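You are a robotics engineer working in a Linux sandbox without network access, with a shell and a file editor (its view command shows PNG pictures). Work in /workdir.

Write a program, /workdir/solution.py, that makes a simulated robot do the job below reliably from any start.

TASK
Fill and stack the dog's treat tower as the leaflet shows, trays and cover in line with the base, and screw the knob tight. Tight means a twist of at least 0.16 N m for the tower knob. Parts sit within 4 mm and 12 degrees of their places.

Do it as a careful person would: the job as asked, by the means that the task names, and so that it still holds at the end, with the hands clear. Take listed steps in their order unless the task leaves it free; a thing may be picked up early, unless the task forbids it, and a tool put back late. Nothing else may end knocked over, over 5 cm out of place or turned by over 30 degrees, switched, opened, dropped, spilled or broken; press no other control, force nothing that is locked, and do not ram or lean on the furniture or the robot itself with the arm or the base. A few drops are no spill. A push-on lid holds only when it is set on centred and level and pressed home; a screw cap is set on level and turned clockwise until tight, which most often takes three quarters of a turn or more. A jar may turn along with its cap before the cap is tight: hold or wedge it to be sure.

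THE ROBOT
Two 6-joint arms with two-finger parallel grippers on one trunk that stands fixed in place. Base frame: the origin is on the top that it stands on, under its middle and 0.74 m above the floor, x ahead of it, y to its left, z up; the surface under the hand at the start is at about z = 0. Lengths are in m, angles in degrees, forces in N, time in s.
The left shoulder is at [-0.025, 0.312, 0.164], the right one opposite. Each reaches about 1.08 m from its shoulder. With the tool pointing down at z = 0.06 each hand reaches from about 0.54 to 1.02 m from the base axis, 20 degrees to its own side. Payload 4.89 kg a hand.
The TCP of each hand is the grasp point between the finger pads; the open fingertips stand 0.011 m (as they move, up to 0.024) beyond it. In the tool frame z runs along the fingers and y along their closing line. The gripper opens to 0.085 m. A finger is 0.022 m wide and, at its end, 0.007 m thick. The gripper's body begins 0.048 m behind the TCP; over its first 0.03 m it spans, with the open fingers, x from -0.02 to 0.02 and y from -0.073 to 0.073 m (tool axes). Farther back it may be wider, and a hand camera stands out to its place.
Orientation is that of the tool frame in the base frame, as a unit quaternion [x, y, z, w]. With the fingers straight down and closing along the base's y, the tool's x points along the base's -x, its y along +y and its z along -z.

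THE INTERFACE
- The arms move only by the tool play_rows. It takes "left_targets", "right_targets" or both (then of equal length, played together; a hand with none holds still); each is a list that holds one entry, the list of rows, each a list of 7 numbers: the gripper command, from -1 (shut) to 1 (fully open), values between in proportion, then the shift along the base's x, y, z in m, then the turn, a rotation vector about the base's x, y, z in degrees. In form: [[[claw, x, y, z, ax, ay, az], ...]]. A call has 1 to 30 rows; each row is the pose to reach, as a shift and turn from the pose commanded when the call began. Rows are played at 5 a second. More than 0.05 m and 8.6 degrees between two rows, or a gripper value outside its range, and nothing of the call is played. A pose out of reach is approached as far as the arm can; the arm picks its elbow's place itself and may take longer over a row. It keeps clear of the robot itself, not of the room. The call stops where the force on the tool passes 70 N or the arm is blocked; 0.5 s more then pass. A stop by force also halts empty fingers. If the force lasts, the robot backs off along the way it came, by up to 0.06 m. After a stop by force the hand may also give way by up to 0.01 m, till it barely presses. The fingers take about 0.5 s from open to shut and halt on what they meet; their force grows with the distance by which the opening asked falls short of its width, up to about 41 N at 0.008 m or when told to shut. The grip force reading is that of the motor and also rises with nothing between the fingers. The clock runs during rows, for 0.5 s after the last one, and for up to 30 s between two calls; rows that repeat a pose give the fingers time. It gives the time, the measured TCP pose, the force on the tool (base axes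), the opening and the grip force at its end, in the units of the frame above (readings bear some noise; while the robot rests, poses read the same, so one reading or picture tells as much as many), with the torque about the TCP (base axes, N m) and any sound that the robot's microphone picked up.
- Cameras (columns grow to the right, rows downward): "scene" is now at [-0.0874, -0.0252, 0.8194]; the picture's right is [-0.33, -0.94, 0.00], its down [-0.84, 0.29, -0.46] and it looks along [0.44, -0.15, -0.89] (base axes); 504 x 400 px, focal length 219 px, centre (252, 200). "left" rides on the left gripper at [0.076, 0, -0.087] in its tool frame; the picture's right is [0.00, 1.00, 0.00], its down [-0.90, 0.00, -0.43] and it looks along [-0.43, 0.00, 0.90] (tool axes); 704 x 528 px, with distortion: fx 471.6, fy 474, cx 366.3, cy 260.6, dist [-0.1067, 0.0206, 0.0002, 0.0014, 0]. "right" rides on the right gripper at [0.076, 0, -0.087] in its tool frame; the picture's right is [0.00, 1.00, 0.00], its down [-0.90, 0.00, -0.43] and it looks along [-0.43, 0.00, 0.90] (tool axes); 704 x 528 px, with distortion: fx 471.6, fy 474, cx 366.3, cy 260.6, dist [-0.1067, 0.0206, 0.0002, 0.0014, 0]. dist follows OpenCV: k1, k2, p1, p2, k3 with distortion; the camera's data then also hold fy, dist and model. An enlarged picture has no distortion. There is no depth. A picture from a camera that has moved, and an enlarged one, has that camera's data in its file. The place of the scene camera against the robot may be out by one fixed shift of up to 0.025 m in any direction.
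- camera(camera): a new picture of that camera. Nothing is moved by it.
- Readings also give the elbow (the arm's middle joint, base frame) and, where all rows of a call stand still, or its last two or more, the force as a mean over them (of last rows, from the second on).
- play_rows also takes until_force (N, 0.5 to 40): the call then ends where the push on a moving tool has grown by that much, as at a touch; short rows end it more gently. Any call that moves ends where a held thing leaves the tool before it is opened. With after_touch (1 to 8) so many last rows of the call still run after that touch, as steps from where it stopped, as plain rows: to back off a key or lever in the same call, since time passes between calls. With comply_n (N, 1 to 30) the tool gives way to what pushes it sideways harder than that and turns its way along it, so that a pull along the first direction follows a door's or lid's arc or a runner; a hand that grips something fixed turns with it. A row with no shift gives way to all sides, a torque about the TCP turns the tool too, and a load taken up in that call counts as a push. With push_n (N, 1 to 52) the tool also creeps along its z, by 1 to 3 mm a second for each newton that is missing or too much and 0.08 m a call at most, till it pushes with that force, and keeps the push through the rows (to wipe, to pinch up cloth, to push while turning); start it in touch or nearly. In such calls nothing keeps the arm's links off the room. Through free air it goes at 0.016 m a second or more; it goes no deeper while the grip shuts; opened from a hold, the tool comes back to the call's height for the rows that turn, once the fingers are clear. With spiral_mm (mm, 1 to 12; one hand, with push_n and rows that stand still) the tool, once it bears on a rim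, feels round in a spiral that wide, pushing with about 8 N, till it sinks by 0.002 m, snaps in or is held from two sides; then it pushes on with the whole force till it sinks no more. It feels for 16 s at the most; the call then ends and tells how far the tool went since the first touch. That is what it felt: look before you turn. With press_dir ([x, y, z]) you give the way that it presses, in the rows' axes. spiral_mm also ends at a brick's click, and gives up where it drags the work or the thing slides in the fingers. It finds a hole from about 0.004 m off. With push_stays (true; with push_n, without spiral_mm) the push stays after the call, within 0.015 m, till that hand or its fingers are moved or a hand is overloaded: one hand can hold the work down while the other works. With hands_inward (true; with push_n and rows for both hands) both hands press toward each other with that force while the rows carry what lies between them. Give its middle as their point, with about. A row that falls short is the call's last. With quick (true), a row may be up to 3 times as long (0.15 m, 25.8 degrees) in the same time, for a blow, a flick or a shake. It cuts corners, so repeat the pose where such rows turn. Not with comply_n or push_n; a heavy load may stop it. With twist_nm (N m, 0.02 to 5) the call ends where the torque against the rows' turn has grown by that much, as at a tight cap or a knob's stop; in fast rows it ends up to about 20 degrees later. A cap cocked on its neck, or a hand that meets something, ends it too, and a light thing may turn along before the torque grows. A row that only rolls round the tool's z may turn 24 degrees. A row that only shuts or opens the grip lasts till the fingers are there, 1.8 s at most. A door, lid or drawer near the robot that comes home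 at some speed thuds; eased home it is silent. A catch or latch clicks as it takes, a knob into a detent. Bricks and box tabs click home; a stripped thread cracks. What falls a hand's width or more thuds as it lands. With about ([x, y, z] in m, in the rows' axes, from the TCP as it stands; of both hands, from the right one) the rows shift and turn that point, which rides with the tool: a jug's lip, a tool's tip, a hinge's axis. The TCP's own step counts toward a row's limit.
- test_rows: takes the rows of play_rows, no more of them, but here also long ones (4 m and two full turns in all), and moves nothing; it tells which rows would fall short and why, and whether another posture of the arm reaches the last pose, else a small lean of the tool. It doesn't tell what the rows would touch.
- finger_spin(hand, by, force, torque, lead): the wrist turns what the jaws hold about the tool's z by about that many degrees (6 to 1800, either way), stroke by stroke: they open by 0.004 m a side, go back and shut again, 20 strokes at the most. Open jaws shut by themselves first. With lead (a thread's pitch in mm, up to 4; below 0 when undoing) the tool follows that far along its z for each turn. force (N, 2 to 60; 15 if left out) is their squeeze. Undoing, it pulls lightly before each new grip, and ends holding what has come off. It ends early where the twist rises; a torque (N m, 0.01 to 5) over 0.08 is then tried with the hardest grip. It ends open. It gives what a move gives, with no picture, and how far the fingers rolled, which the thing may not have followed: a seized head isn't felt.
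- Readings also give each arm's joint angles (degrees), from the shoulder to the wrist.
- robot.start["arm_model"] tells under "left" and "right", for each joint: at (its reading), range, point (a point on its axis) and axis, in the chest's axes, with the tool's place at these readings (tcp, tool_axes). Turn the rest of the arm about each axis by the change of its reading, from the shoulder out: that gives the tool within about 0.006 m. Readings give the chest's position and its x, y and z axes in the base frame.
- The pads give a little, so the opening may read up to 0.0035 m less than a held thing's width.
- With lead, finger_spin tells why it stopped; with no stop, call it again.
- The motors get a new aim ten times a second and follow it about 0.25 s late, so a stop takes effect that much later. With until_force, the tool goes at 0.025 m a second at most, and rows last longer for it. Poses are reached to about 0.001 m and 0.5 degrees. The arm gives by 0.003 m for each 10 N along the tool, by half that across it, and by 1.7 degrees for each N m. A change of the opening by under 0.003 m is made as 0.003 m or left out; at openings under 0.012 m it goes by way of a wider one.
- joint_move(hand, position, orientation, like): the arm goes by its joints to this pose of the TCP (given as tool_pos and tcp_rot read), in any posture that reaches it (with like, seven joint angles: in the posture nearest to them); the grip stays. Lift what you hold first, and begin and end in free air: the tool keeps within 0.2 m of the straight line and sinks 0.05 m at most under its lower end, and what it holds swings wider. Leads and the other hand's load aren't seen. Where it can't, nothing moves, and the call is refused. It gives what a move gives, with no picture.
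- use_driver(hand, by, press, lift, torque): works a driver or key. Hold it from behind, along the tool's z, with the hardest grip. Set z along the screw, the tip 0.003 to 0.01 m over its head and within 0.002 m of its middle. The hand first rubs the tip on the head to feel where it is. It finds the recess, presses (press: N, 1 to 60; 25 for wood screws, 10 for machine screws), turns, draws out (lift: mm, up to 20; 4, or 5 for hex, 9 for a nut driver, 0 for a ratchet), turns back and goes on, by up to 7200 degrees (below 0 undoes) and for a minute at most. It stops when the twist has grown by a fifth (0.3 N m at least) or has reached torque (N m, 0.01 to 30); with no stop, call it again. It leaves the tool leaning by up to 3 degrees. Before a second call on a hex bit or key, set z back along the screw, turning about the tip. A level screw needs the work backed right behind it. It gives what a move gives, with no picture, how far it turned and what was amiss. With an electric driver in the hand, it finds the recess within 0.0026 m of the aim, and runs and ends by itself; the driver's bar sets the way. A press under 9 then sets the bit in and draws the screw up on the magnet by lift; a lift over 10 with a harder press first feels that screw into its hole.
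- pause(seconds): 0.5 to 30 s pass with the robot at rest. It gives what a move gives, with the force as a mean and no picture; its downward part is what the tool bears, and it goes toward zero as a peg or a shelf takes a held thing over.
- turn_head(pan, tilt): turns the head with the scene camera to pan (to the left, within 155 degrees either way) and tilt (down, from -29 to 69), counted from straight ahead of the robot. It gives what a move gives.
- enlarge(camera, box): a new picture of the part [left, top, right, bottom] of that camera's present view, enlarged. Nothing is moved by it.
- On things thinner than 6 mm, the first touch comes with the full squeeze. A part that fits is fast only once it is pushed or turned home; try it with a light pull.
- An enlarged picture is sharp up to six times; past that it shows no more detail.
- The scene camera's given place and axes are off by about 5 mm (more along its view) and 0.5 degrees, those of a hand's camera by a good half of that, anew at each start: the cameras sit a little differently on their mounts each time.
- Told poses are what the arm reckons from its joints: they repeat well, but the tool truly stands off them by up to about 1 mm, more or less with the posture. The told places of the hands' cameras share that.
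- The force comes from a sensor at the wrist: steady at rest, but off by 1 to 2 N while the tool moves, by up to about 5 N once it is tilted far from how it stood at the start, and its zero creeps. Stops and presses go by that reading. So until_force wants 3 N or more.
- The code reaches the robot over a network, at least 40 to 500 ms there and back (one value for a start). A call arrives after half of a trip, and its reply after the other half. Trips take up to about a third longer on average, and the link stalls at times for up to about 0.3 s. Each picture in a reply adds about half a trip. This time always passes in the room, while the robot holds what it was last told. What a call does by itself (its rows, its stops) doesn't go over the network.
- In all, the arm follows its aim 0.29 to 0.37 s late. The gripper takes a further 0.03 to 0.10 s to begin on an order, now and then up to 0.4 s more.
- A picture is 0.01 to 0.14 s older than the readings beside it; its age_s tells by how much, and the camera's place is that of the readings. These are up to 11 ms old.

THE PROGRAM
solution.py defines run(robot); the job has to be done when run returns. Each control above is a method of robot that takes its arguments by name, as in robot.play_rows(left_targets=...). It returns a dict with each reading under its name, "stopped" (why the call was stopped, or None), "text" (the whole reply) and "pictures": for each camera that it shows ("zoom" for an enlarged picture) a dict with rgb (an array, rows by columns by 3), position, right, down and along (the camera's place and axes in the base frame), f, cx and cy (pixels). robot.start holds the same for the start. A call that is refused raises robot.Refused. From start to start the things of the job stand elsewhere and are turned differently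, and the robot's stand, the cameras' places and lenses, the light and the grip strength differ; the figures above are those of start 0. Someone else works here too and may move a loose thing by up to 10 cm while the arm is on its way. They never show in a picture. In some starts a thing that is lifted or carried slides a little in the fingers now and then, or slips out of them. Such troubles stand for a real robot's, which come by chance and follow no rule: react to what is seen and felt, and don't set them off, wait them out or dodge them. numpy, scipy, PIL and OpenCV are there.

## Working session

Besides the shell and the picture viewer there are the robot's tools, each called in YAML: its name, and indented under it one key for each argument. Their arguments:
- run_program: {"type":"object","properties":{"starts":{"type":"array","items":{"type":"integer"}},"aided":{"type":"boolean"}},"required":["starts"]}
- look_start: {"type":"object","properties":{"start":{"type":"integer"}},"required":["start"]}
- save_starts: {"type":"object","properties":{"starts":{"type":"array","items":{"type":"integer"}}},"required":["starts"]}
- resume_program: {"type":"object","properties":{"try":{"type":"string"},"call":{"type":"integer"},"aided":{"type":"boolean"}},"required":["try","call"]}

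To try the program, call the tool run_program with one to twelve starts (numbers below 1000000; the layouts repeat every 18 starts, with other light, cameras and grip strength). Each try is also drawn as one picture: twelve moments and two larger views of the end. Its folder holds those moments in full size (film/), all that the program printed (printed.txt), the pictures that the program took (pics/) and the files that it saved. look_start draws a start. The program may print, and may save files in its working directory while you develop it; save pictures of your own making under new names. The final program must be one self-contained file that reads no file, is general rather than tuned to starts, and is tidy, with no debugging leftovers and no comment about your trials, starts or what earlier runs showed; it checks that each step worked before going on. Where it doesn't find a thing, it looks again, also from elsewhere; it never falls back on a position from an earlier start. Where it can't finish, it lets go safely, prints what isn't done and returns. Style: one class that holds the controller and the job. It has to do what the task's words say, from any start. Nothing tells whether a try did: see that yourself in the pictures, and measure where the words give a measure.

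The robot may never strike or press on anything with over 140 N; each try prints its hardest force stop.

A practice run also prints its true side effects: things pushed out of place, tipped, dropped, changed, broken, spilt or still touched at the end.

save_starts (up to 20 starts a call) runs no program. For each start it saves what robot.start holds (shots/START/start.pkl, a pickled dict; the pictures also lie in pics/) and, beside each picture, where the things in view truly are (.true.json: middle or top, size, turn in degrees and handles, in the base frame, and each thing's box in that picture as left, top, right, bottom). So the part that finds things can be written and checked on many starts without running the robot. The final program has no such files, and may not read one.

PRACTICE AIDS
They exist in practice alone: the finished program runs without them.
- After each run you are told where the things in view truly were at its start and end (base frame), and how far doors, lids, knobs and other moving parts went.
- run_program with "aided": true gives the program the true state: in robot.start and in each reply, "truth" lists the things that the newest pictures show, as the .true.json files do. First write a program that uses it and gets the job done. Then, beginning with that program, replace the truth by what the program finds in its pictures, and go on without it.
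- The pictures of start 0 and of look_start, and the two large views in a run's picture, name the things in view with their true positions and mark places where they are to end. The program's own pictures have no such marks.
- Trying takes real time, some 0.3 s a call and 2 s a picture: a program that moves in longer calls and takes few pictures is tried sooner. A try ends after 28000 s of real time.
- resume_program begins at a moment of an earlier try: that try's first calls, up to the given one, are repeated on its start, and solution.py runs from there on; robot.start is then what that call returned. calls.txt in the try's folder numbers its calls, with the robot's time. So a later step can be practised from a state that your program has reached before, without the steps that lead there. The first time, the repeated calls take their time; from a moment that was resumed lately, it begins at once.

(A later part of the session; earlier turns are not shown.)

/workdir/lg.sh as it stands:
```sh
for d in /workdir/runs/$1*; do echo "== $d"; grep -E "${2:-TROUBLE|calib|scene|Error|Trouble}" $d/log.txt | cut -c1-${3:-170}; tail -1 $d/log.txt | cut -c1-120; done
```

run_program:
  starts: [1020,1021,1022,1023,1024,1025,1026,1027,1028,1029,1030,36]
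  aided: true

```text
start 1020: the program ran to its end; ended at 1456 s after 589 calls; force stops 0; side effects: none; picture: runs/035_start1020/film.png
truly, at the start (base frame, m): tower base middle [0.246, 0.156, 0.077], turned -128.0 degrees; blue swing tray middle [0.399, -0.16, 0.012], turned -90.0 degrees; beige bone treat middle [0.599, -0.267, 0.008], turned 98.0 degrees; beige bone treat middle [0.263, -0.022, 0.008], turned 96.0 degrees; yellow swing tray middle [0.201, 0.461, 0.012], turned 103.0 degrees; red bone treat middle [0.495, -0.265, 0.008], turned -57.0 degrees; red bone treat middle [0.35, -0.318, 0.008], turned 7.0 degrees; purple swing tray middle [0.199, -0.211, 0.012], turned 36.0 degrees; green bone treat middle [0.506, -0.013, 0.008], turned 65.0 degrees; green bone treat middle [0.421, 0.011, 0.008], turned 3.0 degrees; teal swing tray middle [0.335, 0.45, 0.012], turned -104.0 degrees; brown bone treat middle [0.563, -0.112, 0.008], turned 69.0 degrees; brown bone treat middle [0.542, -0.192, 0.008], turned 34.0 degrees; orange tower cover middle [0.494, 0.413, 0.006], turned -91.0 degrees; thick washer middle [0.491, 0.144, 0.005], turned -6.0 degrees; tower knob middle [0.323, -0.067, 0.014], turned 163.0 degrees
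truly, at the end (base frame, m): tower base middle [0.246, 0.157, 0.077], turned -128.0 degrees; blue swing tray middle [0.246, 0.157, 0.036], turned -128.0 degrees; yellow swing tray middle [0.246, 0.157, 0.059], turned -127.0 degrees; purple swing tray middle [0.246, 0.156, 0.082], turned 52.0 degrees; teal swing tray middle [0.246, 0.156, 0.105], turned -127.0 degrees; orange tower cover middle [0.246, 0.156, 0.122], turned -127.0 degrees; thick washer middle [0.246, 0.157, 0.133], turned -14.0 degrees; tower knob middle [0.246, 0.157, 0.153], turned 142.0 degrees
The tower is filled and stacked, and its knob is tight.

start 1021: the program ran to its end; ended at 1324 s after 544 calls; force stops 0; side effects: none; picture: runs/035_start1021/film.png
truly, at the start (base frame, m): tower base middle [0.316, -0.051, 0.077], turned -97.0 degrees; blue swing tray middle [0.36, -0.34, 0.012], turned -93.0 degrees; beige bone treat middle [0.47, -0.214, 0.008], turned 68.0 degrees; beige bone treat middle [0.443, -0.12, 0.008], turned 24.0 degrees; yellow swing tray middle [0.145, 0.197, 0.012], turned -162.0 degrees; red bone treat middle [0.456, -0.047, 0.008], turned -31.0 degrees; red bone treat middle [0.415, -0.49, 0.008], turned -115.0 degrees; purple swing tray middle [0.116, -0.185, 0.012], turned 117.0 degrees; green bone treat middle [0.46, -0.317, 0.008], turned 96.0 degrees; green bone treat middle [0.53, -0.344, 0.008], turned -177.0 degrees; teal swing tray middle [0.326, 0.337, 0.012], turned 94.0 degrees; brown bone treat middle [0.481, -0.43, 0.008], turned -147.0 degrees; brown bone treat middle [0.62, -0.398, 0.008], turned 115.0 degrees; orange tower cover middle [0.455, 0.204, 0.006], turned 76.0 degrees; thick washer middle [0.487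, 0.027, 0.005], turned -153.0 degrees; tower knob middle [0.259, -0.249, 0.014], turned 26.0 degrees
truly, at the end (base frame, m): tower base middle [0.315, -0.05, 0.077], turned -97.0 degrees; blue swing tray middle [0.315, -0.05, 0.036], turned -97.0 degrees; yellow swing tray middle [0.315, -0.05, 0.059], turned -97.0 degrees; purple swing tray middle [0.315, -0.05, 0.082], turned 82.0 degrees; teal swing tray middle [0.315, -0.051, 0.105], turned 82.0 degrees; orange tower cover middle [0.316, -0.05, 0.122], turned 82.0 degrees; thick washer middle [0.315, -0.049, 0.133], turned -160.0 degrees; tower knob middle [0.315, -0.05, 0.153], turned 39.0 degrees
The tower is filled and stacked, and its knob is tight.

start 1022: the program ran to its end; ended at 1547 s after 638 calls; force stops 0; side effects: none; picture: runs/035_start1022/film.png
truly, at the start (base frame, m): tower base middle [0.267, -0.051, 0.077], turned -1.0 degrees; blue swing tray middle [0.35, -0.311, 0.012], turned -86.0 degrees; beige bone treat middle [0.456, -0.38, 0.008], turned 158.0 degrees; beige bone treat middle [0.32, 0.055, 0.008], turned 10.0 degrees; yellow swing tray middle [0.135, 0.18, 0.012], turned 131.0 degrees; red bone treat middle [0.468, -0.245, 0.008], turned -98.0 degrees; red bone treat middle [0.469, -0.504, 0.008], turned 167.0 degrees; purple swing tray middle [0.139, -0.254, 0.012], turned 125.0 degrees; green bone treat middle [0.28, -0.479, 0.008], turned 96.0 degrees; green bone treat middle [0.492, -0.322, 0.008], turned 86.0 degrees; teal swing tray middle [0.307, 0.243, 0.012], turned -76.0 degrees; brown bone treat middle [0.412, -0.164, 0.008], turned 152.0 degrees; brown bone treat middle [0.476, -0.115, 0.008], turned -99.0 degrees; orange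 tower cover middle [0.599, 0.25, 0.006], turned -56.0 degrees; thick washer middle [0.489, 0.013, 0.005], turned -65.0 degrees; tower knob middle [0.439, 0.095, 0.014], turned 140.0 degrees
truly, at the end (base frame, m): tower base middle [0.266, -0.051, 0.077], turned -1.0 degrees; blue swing tray middle [0.266, -0.051, 0.036], turned -1.0 degrees; beige bone treat middle [0.209, -0.049, 0.036], turned 177.0 degrees; beige bone treat middle [0.324, -0.052, 0.036], turned 0.0 degrees; yellow swing tray middle [0.267, -0.051, 0.059], turned 180.0 degrees; red bone treat middle [0.325, -0.05, 0.059], turned 178.0 degrees; purple swing tray middle [0.267, -0.051, 0.082], turned 180.0 degrees; green bone treat middle [0.208, -0.05, 0.082], turned -2.0 degrees; teal swing tray middle [0.267, -0.051, 0.105], turned -1.0 degrees; brown bone treat middle [0.209, -0.049, 0.105], turned 179.0 degrees; brown bone treat middle [0.324, -0.05, 0.105], turned 178.0 degrees; orange tower cover middle [0.266, -0.052, 0.122], turned -1.0 degrees; thick washer middle [0.266, -0.052, 0.133], turned -64.0 degrees; tower knob middle [0.266, -0.051, 0.153], turned 68.0 degrees
The tower is filled and stacked, and its knob is tight.

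start 1023: the program ran to its end; ended at 3927 s after 1322 calls; force stops 0; side effects: none; picture: runs/035_start1023/film.png
truly, at the start (base frame, m): tower base middle [0.199, 0.011, 0.077], turned 177.0 degrees; blue swing tray middle [0.431, -0.317, 0.012], turned -116.0 degrees; beige bone treat middle [0.416, -0.056, 0.008], turned -82.0 degrees; beige bone treat middle [0.403, 0.025, 0.008], turned -45.0 degrees; yellow swing tray middle [0.167, 0.224, 0.012], turned 151.0 degrees; red bone treat middle [0.588, -0.322, 0.008], turned 151.0 degrees; red bone treat middle [0.535, -0.285, 0.008], turned 90.0 degrees; purple swing tray middle [0.251, -0.326, 0.012], turned -83.0 degrees; green bone treat middle [0.527, -0.468, 0.008], turned -108.0 degrees; green bone treat middle [0.503, 0.128, 0.008], turned -179.0 degrees; teal swing tray middle [0.332, 0.263, 0.012], turned -98.0 degrees; brown bone treat middle [0.13, -0.209, 0.008], turned -171.0 degrees; brown bone treat middle [0.236, -0.16, 0.008], turned -89.0 degrees; orange tower cover middle [0.56, 0.247, 0.006], turned -3.0 degrees; thick washer middle [0.51, -0.028, 0.005], turned -4.0 degrees; tower knob middle [0.486, -0.145, 0.014], turned 120.0 degrees
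truly, at the end (base frame, m): tower base middle [0.199, 0.011, 0.077], turned 177.0 degrees; blue swing tray middle [0.2, 0.011, 0.036], turned -2.0 degrees; yellow swing tray middle [0.2, 0.011, 0.059], turned 178.0 degrees; purple swing tray middle [0.199, 0.011, 0.082], turned -2.0 degrees; teal swing tray middle [0.2, 0.011, 0.105], turned 177.0 degrees; orange tower cover middle [0.2, 0.011, 0.122], turned -2.0 degrees; thick washer middle [0.199, 0.011, 0.133], turned -6.0 degrees; tower knob middle [-0.04, 0.07, 0.019], turned 6.0 degrees; leaflet middle [0.464, 0.281, 0.133], turned -101.0 degrees
Stopped because the red knob is nowhere in sight.
Not done: red knob

start 1024: the program ran to its end; ended at 1252 s after 480 calls; force stops 0; side effects: none; picture: runs/035_start1024/film.png
truly, at the start (base frame, m): tower base middle [0.209, 0.036, 0.077], turned -70.0 degrees; blue swing tray middle [0.261, -0.425, 0.012], turned -97.0 degrees; beige bone treat middle [0.389, 0.005, 0.008], turned 150.0 degrees; beige bone treat middle [0.487, 0.054, 0.008], turned -126.0 degrees; yellow swing tray middle [0.047, 0.262, 0.012], turned -4.0 degrees; red bone treat middle [0.575, -0.394, 0.008], turned -130.0 degrees; red bone treat middle [0.232, -0.192, 0.008], turned -170.0 degrees; purple swing tray middle [0.095, -0.219, 0.012], turned -76.0 degrees; green bone treat middle [0.458, -0.403, 0.008], turned 73.0 degrees; green bone treat middle [0.348, -0.061, 0.008], turned 92.0 degrees; teal swing tray middle [0.277, 0.323, 0.012], turned -71.0 degrees; brown bone treat middle [0.363, -0.3, 0.008], turned -142.0 degrees; brown bone treat middle [0.542, -0.26, 0.008], turned -3.0 degrees; orange tower cover middle [0.441, 0.243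, 0.006], turned 106.0 degrees; thick washer middle [0.396, 0.092, 0.005], turned -143.0 degrees; tower knob middle [0.421, -0.149, 0.014], turned -58.0 degrees
truly, at the end (base frame, m): tower base middle [0.194, 0.063, 0.077], turned -70.0 degrees; blue swing tray middle [0.194, 0.064, 0.036], turned -70.0 degrees; yellow swing tray middle [0.194, 0.064, 0.059], turned -70.0 degrees; red bone treat middle [0.575, -0.394, 0.008], turned -130.0 degrees; red bone treat middle [0.204, 0.016, 0.072], turned 161.0 degrees; purple swing tray middle [0.095, -0.219, 0.012], turned -76.0 degrees; green bone treat middle [0.458, -0.403, 0.008], turned 73.0 degrees; green bone treat middle [0.348, -0.061, 0.008], turned 92.0 degrees; teal swing tray middle [0.277, 0.323, 0.012], turned -71.0 degrees; brown bone treat middle [0.363, -0.3, 0.008], turned -142.0 degrees; brown bone treat middle [0.542, -0.26, 0.008], turned -3.0 degrees; orange tower cover middle [0.441, 0.243, 0.006], turned 106.0 degrees; tower knob middle [0.421, -0.149, 0.014], turned -58.0 degrees; leaflet middle [0.633, 0.031, 0.133], turned -92.0 degrees
Stopped because the fingers met something at the red treat.
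Not done: red treat, red treat, purple tray, green treat, green treat, teal tray, brown treat, brown treat, orange cover, white washer, red knob

start 1025: the program ran to its end; ended at 1368 s after 540 calls; force stops 0; side effects: none; picture: runs/035_start1025/film.png
truly, at the start (base frame, m): tower base middle [0.282, 0.071, 0.077], turned -125.0 degrees; blue swing tray middle [0.354, -0.241, 0.012], turned -93.0 degrees; beige bone treat middle [0.437, -0.161, 0.008], turned 180.0 degrees; beige bone treat middle [0.465, -0.103, 0.008], turned -94.0 degrees; yellow swing tray middle [0.193, 0.292, 0.012], turned 8.0 degrees; red bone treat middle [0.451, 0.018, 0.008], turned 107.0 degrees; red bone treat middle [0.094, -0.212, 0.008], turned -67.0 degrees; purple swing tray middle [0.264, -0.217, 0.012], turned -89.0 degrees; green bone treat middle [0.093, -0.136, 0.008], turned -37.0 degrees; green bone treat middle [0.536, -0.103, 0.008], turned 168.0 degrees; teal swing tray middle [0.378, 0.327, 0.012], turned -92.0 degrees; brown bone treat middle [0.564, -0.224, 0.008], turned -5.0 degrees; brown bone treat middle [0.448, 0.191, 0.008], turned -123.0 degrees; orange tower cover middle [0.559, 0.391, 0.006], turned 18.0 degrees; thick washer middle [0.519, 0.184, 0.005], turned -109.0 degrees; tower knob middle [0.444, 0.115, 0.014], turned -115.0 degrees
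truly, at the end (base frame, m): tower base middle [0.282, 0.071, 0.077], turned -125.0 degrees; blue swing tray middle [0.282, 0.071, 0.036], turned -125.0 degrees; yellow swing tray middle [0.283, 0.071, 0.059], turned -125.0 degrees; purple swing tray middle [0.283, 0.071, 0.082], turned -125.0 degrees; teal swing tray middle [0.282, 0.07, 0.105], turned -124.0 degrees; orange tower cover middle [0.282, 0.071, 0.122], turned 58.0 degrees; thick washer middle [0.283, 0.071, 0.133], turned -105.0 degrees; tower knob middle [0.282, 0.071, 0.153], turned -80.0 degrees
The tower is filled and stacked, and its knob is tight.

start 1026: the program ran to its end; ended at 2422 s after 978 calls; force stops 0; side effects: none; picture: runs/035_start1026/film.png
truly, at the start (base frame, m): tower base middle [0.237, -0.122, 0.077], turned 38.0 degrees; blue swing tray middle [0.336, -0.509, 0.012], turned -95.0 degrees; beige bone treat middle [0.495, -0.429, 0.008], turned 167.0 degrees; beige bone treat middle [0.438, -0.026, 0.008], turned -168.0 degrees; yellow swing tray middle [0.195, 0.089, 0.012], turned 164.0 degrees; red bone treat middle [0.279, -0.29, 0.008], turned -108.0 degrees; red bone treat middle [0.599, -0.484, 0.008], turned -99.0 degrees; green bone treat middle [0.503, -0.504, 0.008], turned -29.0 degrees; green bone treat middle [0.428, -0.662, 0.008], turned 93.0 degrees; teal swing tray middle [0.355, 0.148, 0.012], turned -93.0 degrees; brown bone treat middle [0.491, -0.122, 0.008], turned -142.0 degrees; brown bone treat middle [0.503, -0.288, 0.008], turned 66.0 degrees; orange tower cover middle [0.451, 0.17, 0.006], turned -96.0 degrees; thick washer middle [0.521, -0.053, 0.005], turned -7.0 degrees; tower knob middle [0.417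, -0.196, 0.014], turned -111.0 degrees; leaflet middle [0.683, -0.11, 0.133], turned -91.0 degrees
truly, at the end (base frame, m): tower base middle [0.237, -0.121, 0.077], turned 38.0 degrees; blue swing tray middle [0.237, -0.121, 0.036], turned -142.0 degrees; yellow swing tray middle [0.237, -0.121, 0.059], turned -140.0 degrees; purple swing tray middle [0.237, -0.121, 0.082], turned -142.0 degrees; teal swing tray middle [0.237, -0.121, 0.105], turned -143.0 degrees; orange tower cover middle [0.237, -0.121, 0.122], turned -142.0 degrees; thick washer middle [0.236, -0.121, 0.133], turned -11.0 degrees; tower knob middle [0.237, -0.121, 0.153], turned -89.0 degrees
The tower is filled and stacked, and its knob is tight.

start 1027: the program ran to its end; ended at 4518 s after 1710 calls; force stops 0; side effects: tower knob on the floor; picture: runs/035_start1027/film.png
truly, at the start (base frame, m): tower base middle [0.261, -0.03, 0.077], turned -85.0 degrees; blue swing tray middle [0.305, -0.275, 0.012], turned -88.0 degrees; beige bone treat middle [0.112, -0.07, 0.008], turned -165.0 degrees; beige bone treat middle [0.134, 0.011, 0.008], turned -51.0 degrees; yellow swing tray middle [0.073, 0.228, 0.012], turned -141.0 degrees; red bone treat middle [0.398, -0.304, 0.008], turned -138.0 degrees; red bone treat middle [0.381, -0.389, 0.008], turned 35.0 degrees; purple swing tray middle [0.213, -0.304, 0.012], turned -86.0 degrees; green bone treat middle [0.512, -0.371, 0.008], turned 139.0 degrees; teal swing tray middle [0.267, 0.276, 0.012], turned -86.0 degrees; brown bone treat middle [0.471, -0.166, 0.008], turned 141.0 degrees; brown bone treat middle [0.388, -0.076, 0.008], turned 114.0 degrees; orange tower cover middle [0.519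, 0.313, 0.006], turned -16.0 degrees; thick washer middle [0.401, -0.228, 0.005], turned -162.0 degrees; tower knob middle [0.396, 0.054, 0.014], turned -170.0 degrees; leaflet middle [0.609, 0.0, 0.133], turned -90.0 degrees
truly, at the end (base frame, m): tower base middle [0.261, -0.03, 0.077], turned -85.0 degrees; blue swing tray middle [0.26, -0.03, 0.036], turned 95.0 degrees; yellow swing tray middle [0.26, -0.03, 0.059], turned -84.0 degrees; purple swing tray middle [0.26, -0.03, 0.082], turned -85.0 degrees; teal swing tray middle [0.261, -0.03, 0.105], turned -84.0 degrees; orange tower cover middle [0.261, -0.029, 0.122], turned -85.0 degrees; thick washer middle [0.261, -0.03, 0.133], turned -157.0 degrees; tower knob middle [-1.084, 0.12, -0.721], turned -49.0 degrees
Stopped because the red knob is nowhere in sight.
Not done: red knob

start 1028: the program ran to its end; ended at 2428 s after 890 calls; force stops 0; side effects: tower teal was dropped, not set down; tower yellow was dropped, not set down; tower cover was dropped, not set down; picture: runs/035_start1028/film.png
truly, at the start (base frame, m): tower base middle [0.322, -0.061, 0.077], turned -92.0 degrees; blue swing tray middle [0.349, -0.324, 0.012], turned -84.0 degrees; beige bone treat middle [0.667, -0.289, 0.008], turned 164.0 degrees; beige bone treat middle [0.48, -0.081, 0.008], turned 25.0 degrees; yellow swing tray middle [0.102, 0.201, 0.012], turned -107.0 degrees; red bone treat middle [0.082, -0.184, 0.008], turned 104.0 degrees; red bone treat middle [0.536, -0.239, 0.008], turned 10.0 degrees; purple swing tray middle [0.261, -0.344, 0.012], turned -92.0 degrees; green bone treat middle [0.155, -0.188, 0.008], turned 141.0 degrees; green bone treat middle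 [0.442, -0.235, 0.008], turned -115.0 degrees; teal swing tray middle [0.317, 0.233, 0.012], turned -107.0 degrees; brown bone treat middle [0.473, -0.168, 0.008], turned -109.0 degrees; orange tower cover middle [0.436, 0.222, 0.006], turned -97.0 degrees; thick washer middle [0.18, 0.014, 0.005], turned 122.0 degrees; tower knob middle [0.488, 0.022, 0.014], turned -149.0 degrees; leaflet middle [0.657, 0.005, 0.133], turned -88.0 degrees
truly, at the end (base frame, m): tower base middle [0.324, -0.061, 0.077], turned -93.0 degrees; blue swing tray middle [0.324, -0.061, 0.036], turned -93.0 degrees; yellow swing tray middle [0.324, -0.061, 0.059], turned -93.0 degrees; purple swing tray middle [0.324, -0.062, 0.082], turned -92.0 degrees; teal swing tray middle [0.324, -0.061, 0.105], turned -93.0 degrees; brown bone treat middle [0.321, -0.119, 0.105], turned -90.0 degrees; brown bone treat middle [0.327, -0.003, 0.105], turned 86.0 degrees; orange tower cover middle [0.324, -0.061, 0.122], turned -93.0 degrees; thick washer middle [0.324, -0.062, 0.133], turned 117.0 degrees; tower knob middle [0.324, -0.061, 0.153], turned 177.0 degrees
The tower is filled and stacked, and its knob is tight.

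start 1029: the program ran to its end; ended at 1521 s after 630 calls; force stops 0; side effects: tower yellow was dropped, not set down; tower cover was dropped, not set down; tower purple was dropped, not set down; picture: runs/035_start1029/film.png
truly, at the start (base frame, m): tower base middle [0.184, -0.122, 0.077], turned 171.0 degrees; blue swing tray middle [0.342, -0.469, 0.012], turned -94.0 degrees; beige bone treat middle [0.169, -0.303, 0.008], turned 9.0 degrees; beige bone treat middle [0.364, -0.301, 0.008], turned -14.0 degrees; yellow swing tray middle [0.143, 0.091, 0.012], turned -87.0 degrees; red bone treat middle [0.462, -0.13, 0.008], turned -5.0 degrees; red bone treat middle [0.508, -0.455, 0.008], turned 87.0 degrees; purple swing tray middle [0.244, -0.428, 0.012], turned -88.0 degrees; green bone treat middle [0.448, -0.325, 0.008], turned -179.0 degrees; green bone treat middle [0.365, -0.18, 0.008], turned 89.0 degrees; teal swing tray middle [0.331, 0.117, 0.012], turned -96.0 degrees; brown bone treat middle [0.415, -0.475, 0.008], turned -116.0 degrees; brown bone treat middle [0.509, -0.571, 0.008], turned 86.0 degrees; orange tower cover middle [0.471, 0.144, 0.006], turned -97.0 degrees; thick washer middle [0.425, -0.018, 0.005], turned 43.0 degrees; tower knob middle [0.388, -0.097, 0.014], turned 116.0 degrees
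truly, at the end (base frame, m): tower base middle [0.106, -0.161, 0.077], turned 171.0 degrees; blue swing tray middle [0.106, -0.162, 0.036], turned -9.0 degrees; yellow swing tray middle [0.106, -0.161, 0.059], turned -8.0 degrees; purple swing tray middle [0.105, -0.161, 0.082], turned 170.0 degrees; green bone treat middle [0.046, -0.151, 0.082], turned -10.0 degrees; teal swing tray middle [0.105, -0.161, 0.105], turned -9.0 degrees; orange tower cover middle [0.105, -0.161, 0.122], turned -9.0 degrees; thick washer middle [0.106, -0.161, 0.133], turned 49.0 degrees; tower knob middle [0.106, -0.161, 0.153], turned 126.0 degrees
The tower is filled and stacked, and its knob is tight.

start 1030: the program ran to its end; ended at 2009 s after 792 calls; force stops 0; side effects: none; picture: runs/035_start1030/film.png
truly, at the start (base frame, m): tower base middle [0.34, 0.05, 0.077], turned -98.0 degrees; blue swing tray middle [0.396, -0.229, 0.012], turned -69.0 degrees; beige bone treat middle [0.517, 0.014, 0.008], turned -61.0 degrees; beige bone treat middle [0.275, 0.231, 0.008], turned 179.0 degrees; yellow swing tray middle [0.098, 0.174, 0.012], turned 78.0 degrees; red bone treat middle [0.507, -0.069, 0.008], turned -38.0 degrees; red bone treat middle [0.59, -0.244, 0.008], turned 21.0 degrees; purple swing tray middle [0.229, -0.229, 0.012], turned -116.0 degrees; green bone treat middle [0.579, -0.124, 0.008], turned 175.0 degrees; green bone treat middle [0.483, -0.387, 0.008], turned 136.0 degrees; teal swing tray middle [0.252, 0.368, 0.012], turned -89.0 degrees; brown bone treat middle [0.624, -0.183, 0.008], turned 16.0 degrees; brown bone treat middle [0.409, -0.401, 0.008], turned 27.0 degrees; orange tower cover middle [0.473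, 0.295, 0.006], turned -128.0 degrees; thick washer middle [0.223, 0.143, 0.005], turned -75.0 degrees; tower knob middle [0.188, -0.03, 0.014], turned 44.0 degrees
truly, at the end (base frame, m): tower base middle [0.341, 0.049, 0.077], turned -99.0 degrees; blue swing tray middle [0.341, 0.049, 0.036], turned -99.0 degrees; beige bone treat middle [0.333, -0.008, 0.036], turned -100.0 degrees; beige bone treat middle [0.349, 0.105, 0.036], turned 80.0 degrees; yellow swing tray middle [0.341, 0.048, 0.059], turned 82.0 degrees; red bone treat middle [0.333, -0.01, 0.059], turned -99.0 degrees; purple swing tray middle [0.341, 0.049, 0.082], turned -99.0 degrees; teal swing tray middle [0.341, 0.048, 0.105], turned -100.0 degrees; orange tower cover middle [0.341, 0.048, 0.122], turned -100.0 degrees; thick washer middle [0.342, 0.048, 0.133], turned -69.0 degrees; tower knob middle [0.341, 0.049, 0.153], turned 36.0 degrees
The tower is filled and stacked, and its knob is tight.

start 36: the program ran to its end; ended at 1063 s after 428 calls; force stops 0; side effects: none; picture: runs/035_start36/film.png
truly, at the start (base frame, m): tower base middle [0.237, -0.122, 0.077], turned 38.0 degrees; blue swing tray middle [0.336, -0.509, 0.012], turned -95.0 degrees; beige bone treat middle [0.495, -0.429, 0.008], turned 167.0 degrees; beige bone treat middle [0.438, -0.026, 0.008], turned -168.0 degrees; yellow swing tray middle [0.195, 0.089, 0.012], turned 164.0 degrees; red bone treat middle [0.279, -0.29, 0.008], turned -108.0 degrees; red bone treat middle [0.599, -0.484, 0.008], turned -99.0 degrees; purple swing tray middle [0.196, -0.453, 0.012], turned -97.0 degrees; green bone treat middle [0.503, -0.504, 0.008], turned -29.0 degrees; green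 bone treat middle [0.428, -0.662, 0.008], turned 93.0 degrees; teal swing tray middle [0.355, 0.148, 0.012], turned -93.0 degrees; brown bone treat middle [0.491, -0.122, 0.008], turned -142.0 degrees; brown bone treat middle [0.503, -0.288, 0.008], turned 66.0 degrees; orange tower cover middle [0.451, 0.17, 0.006], turned -96.0 degrees; thick washer middle [0.521, -0.053, 0.005], turned -7.0 degrees; tower knob middle [0.417, -0.196, 0.014], turned -111.0 degrees
truly, at the end (base frame, m): tower base middle [0.237, -0.121, 0.077], turned 38.0 degrees; blue swing tray middle [0.237, -0.122, 0.036], turned -142.0 degrees; yellow swing tray middle [0.237, -0.122, 0.059], turned -141.0 degrees; purple swing tray middle [0.237, -0.122, 0.082], turned 38.0 degrees; teal swing tray middle [0.237, -0.122, 0.105], turned -142.0 degrees; orange tower cover middle [0.237, -0.121, 0.122], turned -141.0 degrees; thick washer middle [0.236, -0.121, 0.133], turned -13.0 degrees; tower knob middle [0.237, -0.121, 0.153], turned -97.0 degrees
The tower is filled and stacked, and its knob is tight.
```

```bash
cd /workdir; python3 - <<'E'
import glob,cv2,numpy as np
ims=[]
for d in sorted(glob.glob('/workdir/runs/035_start*')):
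    im=cv2.imread(d+'/leaflet.png'); im=cv2.resize(im,(480,380),interpolation=cv2.INTER_AREA)
    cv2.putText(im,'L%d'%(int(d.split('start')[-1])%18),(5,25),0,1,(0,0,255),2); ims.append(im)
cv2.imwrite('/workdir/pics/a.png',np.vstack([np.hstack(ims[4*i:4*i+4]) for i in range(3)]))
E
./lg.sh 035 "TROUBLE|DROP|round|Error" 175 | sed 's/ c[0-9]* / /' | awk '{k=$3 $4 $5 $6 $7; if(k==p && $3=="TROUBLE") next; p=k; print}' | head -150
```

```text
== /workdir/runs/035_start1020
110 242s DROP treat [234.8  68.1 136.9] rel base [-77.  -44.6] h 0.047 [('beige bone treat', [0.599, -0.267, 0.008], 98.0, 0), ('beige bone treat', [0.228, 0.056, 0.032],
110 242s TROUBLE the left hand didn't get there (dropped) 0.00 [219.3  65.3 167.3]
142 306s round treat 0.90 True 0 False [228.8  56.3  24.5] 0.59 | err [0.8 0.2 0.5] -0.3
165 381s TROUBLE no beige treat lies where one was seen 70.80 [252.1  29.1 138.5]
198 449s round treat 0.93 True 0 True [228.4  56.7  24.2] 1.30 | err [0.2 0.8 0.2] -0.3
212 506s TROUBLE the beige treat didn't lie flat on the table 75.20 [215.2 -45.2  90. ]
244 572s round treat 0.94 False 1 False [215.4 -44.7   0.5] 0.56 | err [0.3 0.4 0.5] 0.3
429 977s DROP treat [448.5 -26.4 109.1] rel base [ -23.9 -271. ] h 0.116 [('brown bone treat', [0.441, -0.047, 0.008], 63.0, 0), ('brown bone treat', [0.542, -0.192, 0.00
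429 977s TROUBLE the left hand didn't get there (dropped) 0.00 [442.9 -39.3 140.3]
461 1046s round treat 0.70 False 1 False [440.7 -47.1  -0.1] 0.67 | err [-0.3 -0.  -0.1] 0.3
588 1451s placed knob [-0.1  1.1  1.8] -0.39 | err [-0.4 -0.1  0.8] -0.4
== /workdir/runs/035_start1021
94 205s DROP tray [317.  -49.4 167.3] rel base [ 0.2 -0.4] h 0.047 [('blue swing tray', [0.315, -0.051, 0.036], -97.0, 0)]
94 205s TROUBLE the blue tray has turned in the fingers 0.00 [ 310.1 -107.3  193.8]
133 266s DROP treat [415.4 -75.9  91.1] rel base [ -13.6 -101.7] h 0.047 [('beige bone treat', [0.309, -0.109, 0.036], 83.0, 0), ('beige bone treat', [0.399, -0.07, 0.008
133 266s TROUBLE the right hand didn't get there (dropped) 0.00 [400.4 -71.3 121.8]
166 336s round treat 0.94 False 1 False [398.7 -69.1   0.7] 0.89 | err [-0.2  1.   0.7] 0.6
340 725s DROP treat [ 481.5 -429.4   22.1] rel base [-352.4 -216.3] h 0.116 [('brown bone treat', [0.479, -0.432, 0.008], -147.0, 0), ('brown bone treat', [0.62, -0.398, 
340 725s TROUBLE the brown treat didn't come up 0.00 [ 469.7 -436.9   52.7]
373 794s round treat 0.79 False 1 False [ 480.1 -431.     0.5] 2.31 | err [0.8 1.2 0.5] 0.1
426 918s DROP cover [165.9  -0.  178. ] rel base [ 28.6 155.9] h 0.128 [('orange tower cover', [0.164, -0.003, 0.006], 83.0, 0)]
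426 918s TROUBLE the right hand didn't get there (dropped) 0.00 [159.3 -53.5 201.7]
456 981s round cover 0.90 False 1 False [164.8  -2.3   0.2] 1.63 | err [0.7 0.7 0.2] -0.1
543 1317s placed knob [0.3 0.7 0.9] 44.85 | err [-0.4 -0.1 -0.1] -0.8
== /workdir/runs/035_start1022
92 205s DROP tray [ 237.3 -128.9  166.3] rel base [-28.4 -78.6] h 0.047 [('blue swing tray', [0.243, -0.162, 0.012], 5.0, 0)]
92 205s TROUBLE the right hand didn't get there (dropped) 0.00 [ 295.  -138.2  192.5]
122 268s round tray 0.82 False 1 False [ 242.2 -161.1    0.1] 0.37 | err [-0.7  0.9 -0.4] 0.0
229 493s TROUBLE no red treat lies where one was seen 48.50 [ 464.8 -257.2   51.7]
262 562s round treat 0.86 False 1 False [ 457.7 -300.5    0.3] 2.40 | err [-0.6  0.6  0.3] 0.2
262 562s round treat 0.83 False 0 False [ 411.1 -164.     0.9] 0.90 | err [-1.   0.1  0.9] 0.5
262 562s round upright treat 0.74 True 0 False [ 600.7 -219.9   -1.3] 33.48 | err [102.1 101.7   0.7] 7.7
349 760s DROP treat [334.1 -67.1 173.2] rel base [ 67.7 -16.3] h 0.093 [('green bone treat', [0.342, -0.068, 0.101], 175.0, 0), ('green bone treat', [0.209, -0.05, 0.082]
349 760s TROUBLE the right hand didn't get there (dropped) 0.00 [352.  -68.3 202.6]
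382 828s round treat 0.89 True 0 True [341.  -67.   93.5] 0.75 | err [-1.   1.1  0.5] 0.2
395 882s TROUBLE the green treat didn't lie flat on the table 75.60 [ 364.8 -230.    90.1]
427 950s round treat 0.88 False 1 False [ 364.6 -231.1    0.3] 1.58 | err [-0.5  0.1  0.3] 0.0
542 1194s DROP washer [295.3  89.8 140. ] rel base [ 27.5 140. ] h 0.128 [('thick washer', [0.297, 0.09, 0.005], -67.0, 0)]
542 1194s TROUBLE the right hand didn't get there (dropped) 0.00 [295.5  89.7 164.7]
637 1541s placed knob [-1.2 -0.9 -0.3] 23.64 | err [-0.1  0.3 -1.3] 0.2
== /workdir/runs/035_start1023
77 210s TROUBLE no blue tray lies where one was seen 69.20 [ 456.9 -264.7   55.3]
108 292s round tray 0.89 False 1 False [ 396.5 -271.9    0.3] 0.16 | err [ 0.4  0.1 -0.2] 0.1
223 579s DROP treat [ 579.5 -298.7  178.4] rel base [ 393.7 -292.5] h 0.070 [('red bone treat', [0.602, -0.319, 0.008], 164.0, 0), ('red bone treat', [0.141, 0.013, 0.059
223 579s TROUBLE the right hand didn't get there (dropped) 0.00 [ 597.9 -308.8  206.3]
255 663s round treat 0.89 False 1 False [ 601.3 -320.3    0.2] 0.96 | err [-0.7 -1.2  0.2] 0.4
340 888s DROP treat [306.3  42.3 147.5] rel base [105.7  37. ] h 0.093 [('green bone treat', [0.141, 0.012, 0.082], 177.0, 0), ('green bone treat', [0.328, 0.137, 0.008],
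340 888s TROUBLE the right hand didn't get there (dropped) 0.00 [292.6  43.2 178. ]
373 971s round treat 0.94 False 1 False [328.2 136.5   0.6] 1.06 | err [ 0.1 -0.4  0.6] -0.6
405 1066s DROP tray [290.2 241.1  91.8] rel base [ 80.5 234.7] h 0.116 [('teal swing tray', [0.282, 0.241, 0.012], -135.0, 0)]
405 1066s TROUBLE the right hand didn't get there (dropped) 0.00 [257.6 198.6 119.7]
435 1144s round tray 0.90 False 1 False [281.5 240.6   0. ] 0.07 | err [-0.5 -0.4 -0.5] -0.5
506 1313s DROP cover [203.1 162.2 175.5] rel base [ -3.7 152. ] h 0.128 [('orange tower cover', [0.201, 0.163, 0.006], -3.0, 0)]
506 1313s TROUBLE the right hand didn't get there (dropped) 0.00 [149.3 165.  199.7]
535 1389s round cover 0.91 False 1 False [201.3 162.3  -0.1] 0.40 | err [ 0.2 -0.7 -0.1] -0.1
587 1521s DROP knob [ 99.2  10.5 178. ] rel base [-99.5  -4.7] h 0.128 [('tower knob', [-0.04, 0.07, 0.019], 6.0, 90)]
587 1521s TROUBLE the right hand didn't get there (dropped) 0.00 [ 99.4  10.7 207.2]
703 1903s TROUBLE the red knob is nowhere in sight 85.30 [193.6 530.  269.5]
1100 3203s TROUBLE no hand can take the red knob to its place 84.80 [195.1 -50.6 270.3]
1208 3554s TROUBLE the red knob is nowhere in sight 85.30 [195.1 529.6 270.4]
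1321 3923s LOOK 0.014892623
== /workdir/runs/035_start1024
107 240s DROP treat [485.   54.4  22.1] rel base [ 75.5 267.6] h 0.047 [('beige bone treat', [0.389, 0.005, 0.008], 150.0, 0), ('beige bone treat', [0.485, 0.052, 0.008],
107 240s TROUBLE the beige treat didn't come up 0.00 [475.6  41.6  52.5]
140 310s round treat 0.94 False 1 False [387.2   5.7   0.3] 0.67 | err [-1.7  0.8  0.3] -0.7
140 310s round treat 0.94 False 1 False [483.9  52.2  -0.3] 0.98 | err [-1.2  0.4 -0.3] 0.2
210 462s DROP treat [214.2 -17.9 153.7] rel base [ 52.  -11.6] h 0.070 [('red bone treat', [0.575, -0.394, 0.008], -130.0, 0), ('red bone treat', [0.22, -0.014, 0.072], 1
210 462s TROUBLE the right hand didn't get there (dropped) 0.00 [205.5  -6.9 184.4]
243 532s round treat 0.87 True 0 True [213.1 -15.4  66.5] 40.95 | err [-1.9  0.2  0.5] -0.3
248 570s TROUBLE the fingers met something at the red treat 48.00 [222.4  -5.8 109.4]
280 640s round treat 0.83 True 0 True [210.4 -10.7  66.1] 38.82 | err [-1.9 -0.1  0.3] 0.3
286 684s TROUBLE the fingers met something at the red treat 48.30 [219.3  -2.  110.1]
318 755s round treat 0.82 True 0 True [207.6  -6.7  66.1] 38.73 | err [-1.7 -0.   0.4] 0.9
325 804s TROUBLE the fingers met something at the red treat 48.30 [216.8   3.3 110.5]
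358 874s round treat 0.76 True 0 True [204.9  -0.6  65.8] 37.88 | err [-0.4  0.9  0.1] 1.2
363 915s TROUBLE the fingers met something at the red treat 38.10 [210.7   9.1 115.2]
396 985s round treat 0.78 True 0 True [202.9   4.9  66.1] 41.01 | err [-1.1  1.4  0.1] -0.7
401 1022s TROUBLE the fingers met something at the red treat 38.10 [210.2  14.1 113. ]
434 1092s round treat 0.83 True 0 True [201.6   9.1  65.3] 38.59 | err [-0.7  0.8 -0.4] -0.0
440 1140s TROUBLE the fingers met something at the red treat 37.50 [206.2  18.5 104.4]
472 1209s round treat 0.85 True 0 True [199.2  12.5  65.9] 38.58 | err [-1.1  0.2  0.2] -0.1
477 1248s TROUBLE the fingers met something at the red treat 32.40 [209.3  20.5  96.7]
478 1248s LOOK 0.011447005
== /workdir/runs/035_start1025
150 342s DROP tray [193.  291.    3.1] rel base [130.8 199.3] h 0.070 [('yellow swing tray', [0.193, 0.292, 0.012], 8.0, 0)]
150 342s TROUBLE the yellow tray didn't come up 45.30 [250.9 299.5  29.6]
182 417s round tray 0.82 False 1 False [192.9 290.7   0.4] 0.28 | err [-0.1 -1.2 -0.1] 0.0
259 586s DROP tray [364.1 -40.3 175.5] rel base [ -44.3 -130.2] h 0.093 [('purple swing tray', [0.369, -0.04, 0.012], -123.0, 0)]
259 586s TROUBLE the right hand didn't get there (dropped) 0.00 [394.8   4.  203.1]
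289 656s round tray 0.78 False 1 False [369.2 -40.2  -0.2] 1.43 | err [-0.  -0.1 -0.7] -0.5
358 819s DROP tray [377.9 326.2  33.7] rel base [264.3  67.8] h 0.116 [('teal swing tray', [0.379, 0.329, 0.012], -94.0, 0)]
358 819s TROUBLE the teal tray didn't come up 0.00 [379.7 380.   61.7]
389 894s round tray 0.83 False 1 False [379.7 327.7   0.7] 0.23 | err [ 0.6 -1.3  0.2] -0.3
464 1064s DROP cover [282.1  70.2 167.3] rel base [0.1 0. ] h 0.128 [('orange tower cover', [0.283, 0.07, 0.122], 58.0, 0)]
464 1064s TROUBLE the orange cover has turned in the fingers 0.00 [251.4  25.7 190.7]
486 1110s DROP washer [282.   69.4 168.2] rel base [-0.6 -0.3] h 0.128 [('thick washer', [0.282, 0.07, 0.133], -108.0, 0)]
486 1110s TROUBLE the white washer has turned in the fingers 0.00 [282.1  69.5 192.9]
539 1361s placed knob [0.2 1.4 3.9] 0.46 | err [-0.6  0.2  2.9] 0.3
== /workdir/runs/035_start1026
111 246s DROP treat [437.8 -27.   22.7] rel base [216.6 -49.8] h 0.047 [('beige bone treat', [0.495, -0.429, 0.008], 167.0, 0), ('beige bone treat', [0.435, -0.028, 0.008
111 246s TROUBLE the beige treat didn't come up 0.00 [422.4 -30.2  53.2]
144 318s round treat 0.92 False 1 False [434.4 -28.3  -0.2] 0.85 | err [-0.6 -0.2 -0.2] -0.4
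144 318s round upright treat 0.73 True 0 False [ 307.  -133.7    6.7] 11.32 | err [ 26.8 158.3  10.5] -34.0
182 412s DROP treat [283.5 -86.2 113.8] rel base [58.4 -0.2] h 0.047 [('beige bone treat', [0.28, -0.09, 0.045], -142.0, 26), ('beige bone treat', [0.192, -0.158, 0.036],
182 412s TROUBLE the beige treat has turned in the fingers 0.00 [276.5 -91.9 142.4]
200 445s TROUBLE the yellow tray didn't come up 0.00 [140.4 104.9  71.3]
230 511s round tray 0.93 False 1 False [194.1  88.8  -0. ] 0.06 | err [ 0.1 -0.2 -0.5] -0.4
240 535s TROUBLE the left hand didn't get there (stopped in row 5 (left hand): the held thing left the tool; the commanded pose is now the measured one) 0.00 [251.4  25.7
272 605s round tray 0.92 False 1 False [203.4  64.    0.1] 0.37 | err [-0.6  0.1 -0.4] 0.3
288 649s TROUBLE the yellow tray didn't seat on the stack 45.20 [282.5 -85.2  89.1]
322 730s round tray 0.92 False 1 False [203.2  63.2  -0.7] 0.18 | err [-0.7 -0.8 -1.2] 0.3
338 773s TROUBLE the yellow tray didn't seat on the stack 45.20 [ 192.8 -157.6   87.5]
371 853s round tray 0.93 False 1 False [204.   62.9   0.2] 0.22 | err [-0.  -0.2 -0.3] 0.5
387 894s TROUBLE the yellow tray didn't seat on the stack 45.20 [281.3 -87.3  89. ]
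422 976s round tray 0.94 False 1 False [204.4  62.1  -0.2] 0.26 | err [-0.6 -0.8 -0.7] 0.2
556 1274s DROP treat [278.5 -90.3 168.8] rel base [51.9 -0.1] h 0.093 [('green bone treat', [0.192, -0.158, 0.082], 38.0, 0), ('green bone treat', [0.275, -0.094, 0.093],
556 1274s TROUBLE the right hand didn't get there (dropped) 0.00 [267.4 -99.1 199.4]
588 1339s round treat 0.87 True 0 True [272.9 -96.7  86.4] 30.59 | err [ 1.  -0.1  0.3] -0.5
601 1399s TROUBLE the green treat didn't lie flat on the table 53.10 [405.5 -30.8  89.9]
634 1468s round treat 0.94 False 1 False [425.7 -30.6  -0. ] 0.84 | err [ 0.7 -0.4 -0. ] 0.2
669 1566s DROP tray [ 311.  -234.7  175.1] rel base [ -10.  -134.7] h 0.116 [('teal swing tray', [0.311, -0.204, 0.012], -148.0, 0)]
669 1566s TROUBLE the left hand didn't get there (dropped) 0.00 [ 354.1 -202.1  202.9]
700 1634s round tray 0.93 False 1 False [ 310.3 -204.8   -0.2] 0.20 | err [-0.7 -0.8 -0.7] -0.1
754 1750s DROP treat [ 330.5 -231.   177.5] rel base [   6.5 -143.7] h 0.116 [('brown bone treat', [0.191, -0.158, 0.105], -143.0, 0), ('brown bone treat', [0.345, -0.191
754 1750s TROUBLE the left hand didn't get there (dropped) 0.00 [ 341.5 -222.6  208.3]
787 1821s round treat 0.87 False 1 False [ 344.9 -191.5    0. ] 1.14 | err [-0.2 -0.4  0. ] 0.4
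820 1912s DROP cover [ 427.1 -109.7  130. ] rel base [ 157.4 -108. ] h 0.128 [('orange tower cover', [0.464, -0.104, 0.012], -167.0, 6)]
820 1912s TROUBLE the left hand didn't get there (dropped) 0.00 [458.9 -65.7 153.8]
850 1979s round cover 0.90 True 1 False [ 463.7 -103.9    5.3] 6.05 | err [-0.4 -0.5 -0.8] -0.3
863 2026s TROUBLE the orange cover didn't lie flat on the table 75.10 [425.1  60.1  90. ]
894 2095s round cover 0.87 False 1 False [425.7  59.2  -1. ] 2.01 | err [-0.3 -0.6 -1. ] -0.0
977 2415s placed knob [0.9 0.7 0.7] 7.84 | err [-0.3 -0.4 -0.3] 0.3
== /workdir/runs/035_start1027
94 209s DROP tray [ 293.2 -155.7  173.7] rel base [128.7  20.8] h 0.047 [('blue swing tray', [0.298, -0.178, 0.03], -86.0, 11)]
94 209s TROUBLE the left hand didn't get there (dropped) 0.00 [288.3 -98.8 201. ]
125 275s round tray 0.75 True 1 False [ 298.2 -174.6   20.2] 10.37 | err [0.3 1.3 1.5] -0.4
138 314s TROUBLE the blue tray didn't lie flat on the table 75.70 [  77.2 -149.9   91. ]
169 379s round tray 0.74 False 1 False [  74.5 -149.8    0.4] 0.11 | err [ 0.5  1.2 -0.1] -0.1
209 473s DROP treat [254.7  28.4 114.2] rel base [-58.2  -0.1] h 0.047 [('beige bone treat', [0.257, 0.032, 0.036], -79.0, 0), ('beige bone treat', [0.134, 0.011, 0.008],
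209 473s TROUBLE the beige treat has turned in the fingers 0.00 [254.   48.5 143.8]
279 616s DROP treat [254.8  28.1  82. ] rel base [-58.  -0.] h 0.070 [('red bone treat', [0.398, -0.304, 0.008], -138.0, 0), ('red bone treat', [0.254, 0.032, 0.059], 92.
296 646s DROP treat [ 344.8 -133.1  125.9] rel base [110.8  74.8] h 0.070 [('red bone treat', [0.34, -0.159, 0.008], -102.0, 0), ('red bone treat', [0.254, 0.032, 0.059],
296 646s TROUBLE the right hand didn't get there (dropped) 0.00 [ 341.  -146.6  156.7]
328 712s round treat 0.90 False 1 False [ 338.8 -159.2    0.7] 1.09 | err [-1.2 -0.   0.7] -0.5
328 712s round treat 0.84 False 0 False [387.5 -75.9  -0.1] 1.24 | err [-0.7  0.2 -0.1] -0.7
441 970s DROP treat [303.8 -17.5 177.5] rel base [-9.4 43.8] h 0.116 [('brown bone treat', [0.471, -0.166, 0.008], 141.0, 0), ('brown bone treat', [0.296, 0.008, 0.032], 
441 970s TROUBLE the left hand didn't get there (dropped) 0.00 [299.7  -4.1 208.3]
474 1037s round upright treat 0.76 True 0 True [290.7 -16.2  95.6] 1.10 | err [ 35.8 -42.3  25.6] 0.9
474 1037s round upright treat 0.70 True 0 True [293.7 -52.5  95.2] 0.89 | err [ 38.9 -78.6  25.2] 0.9
```

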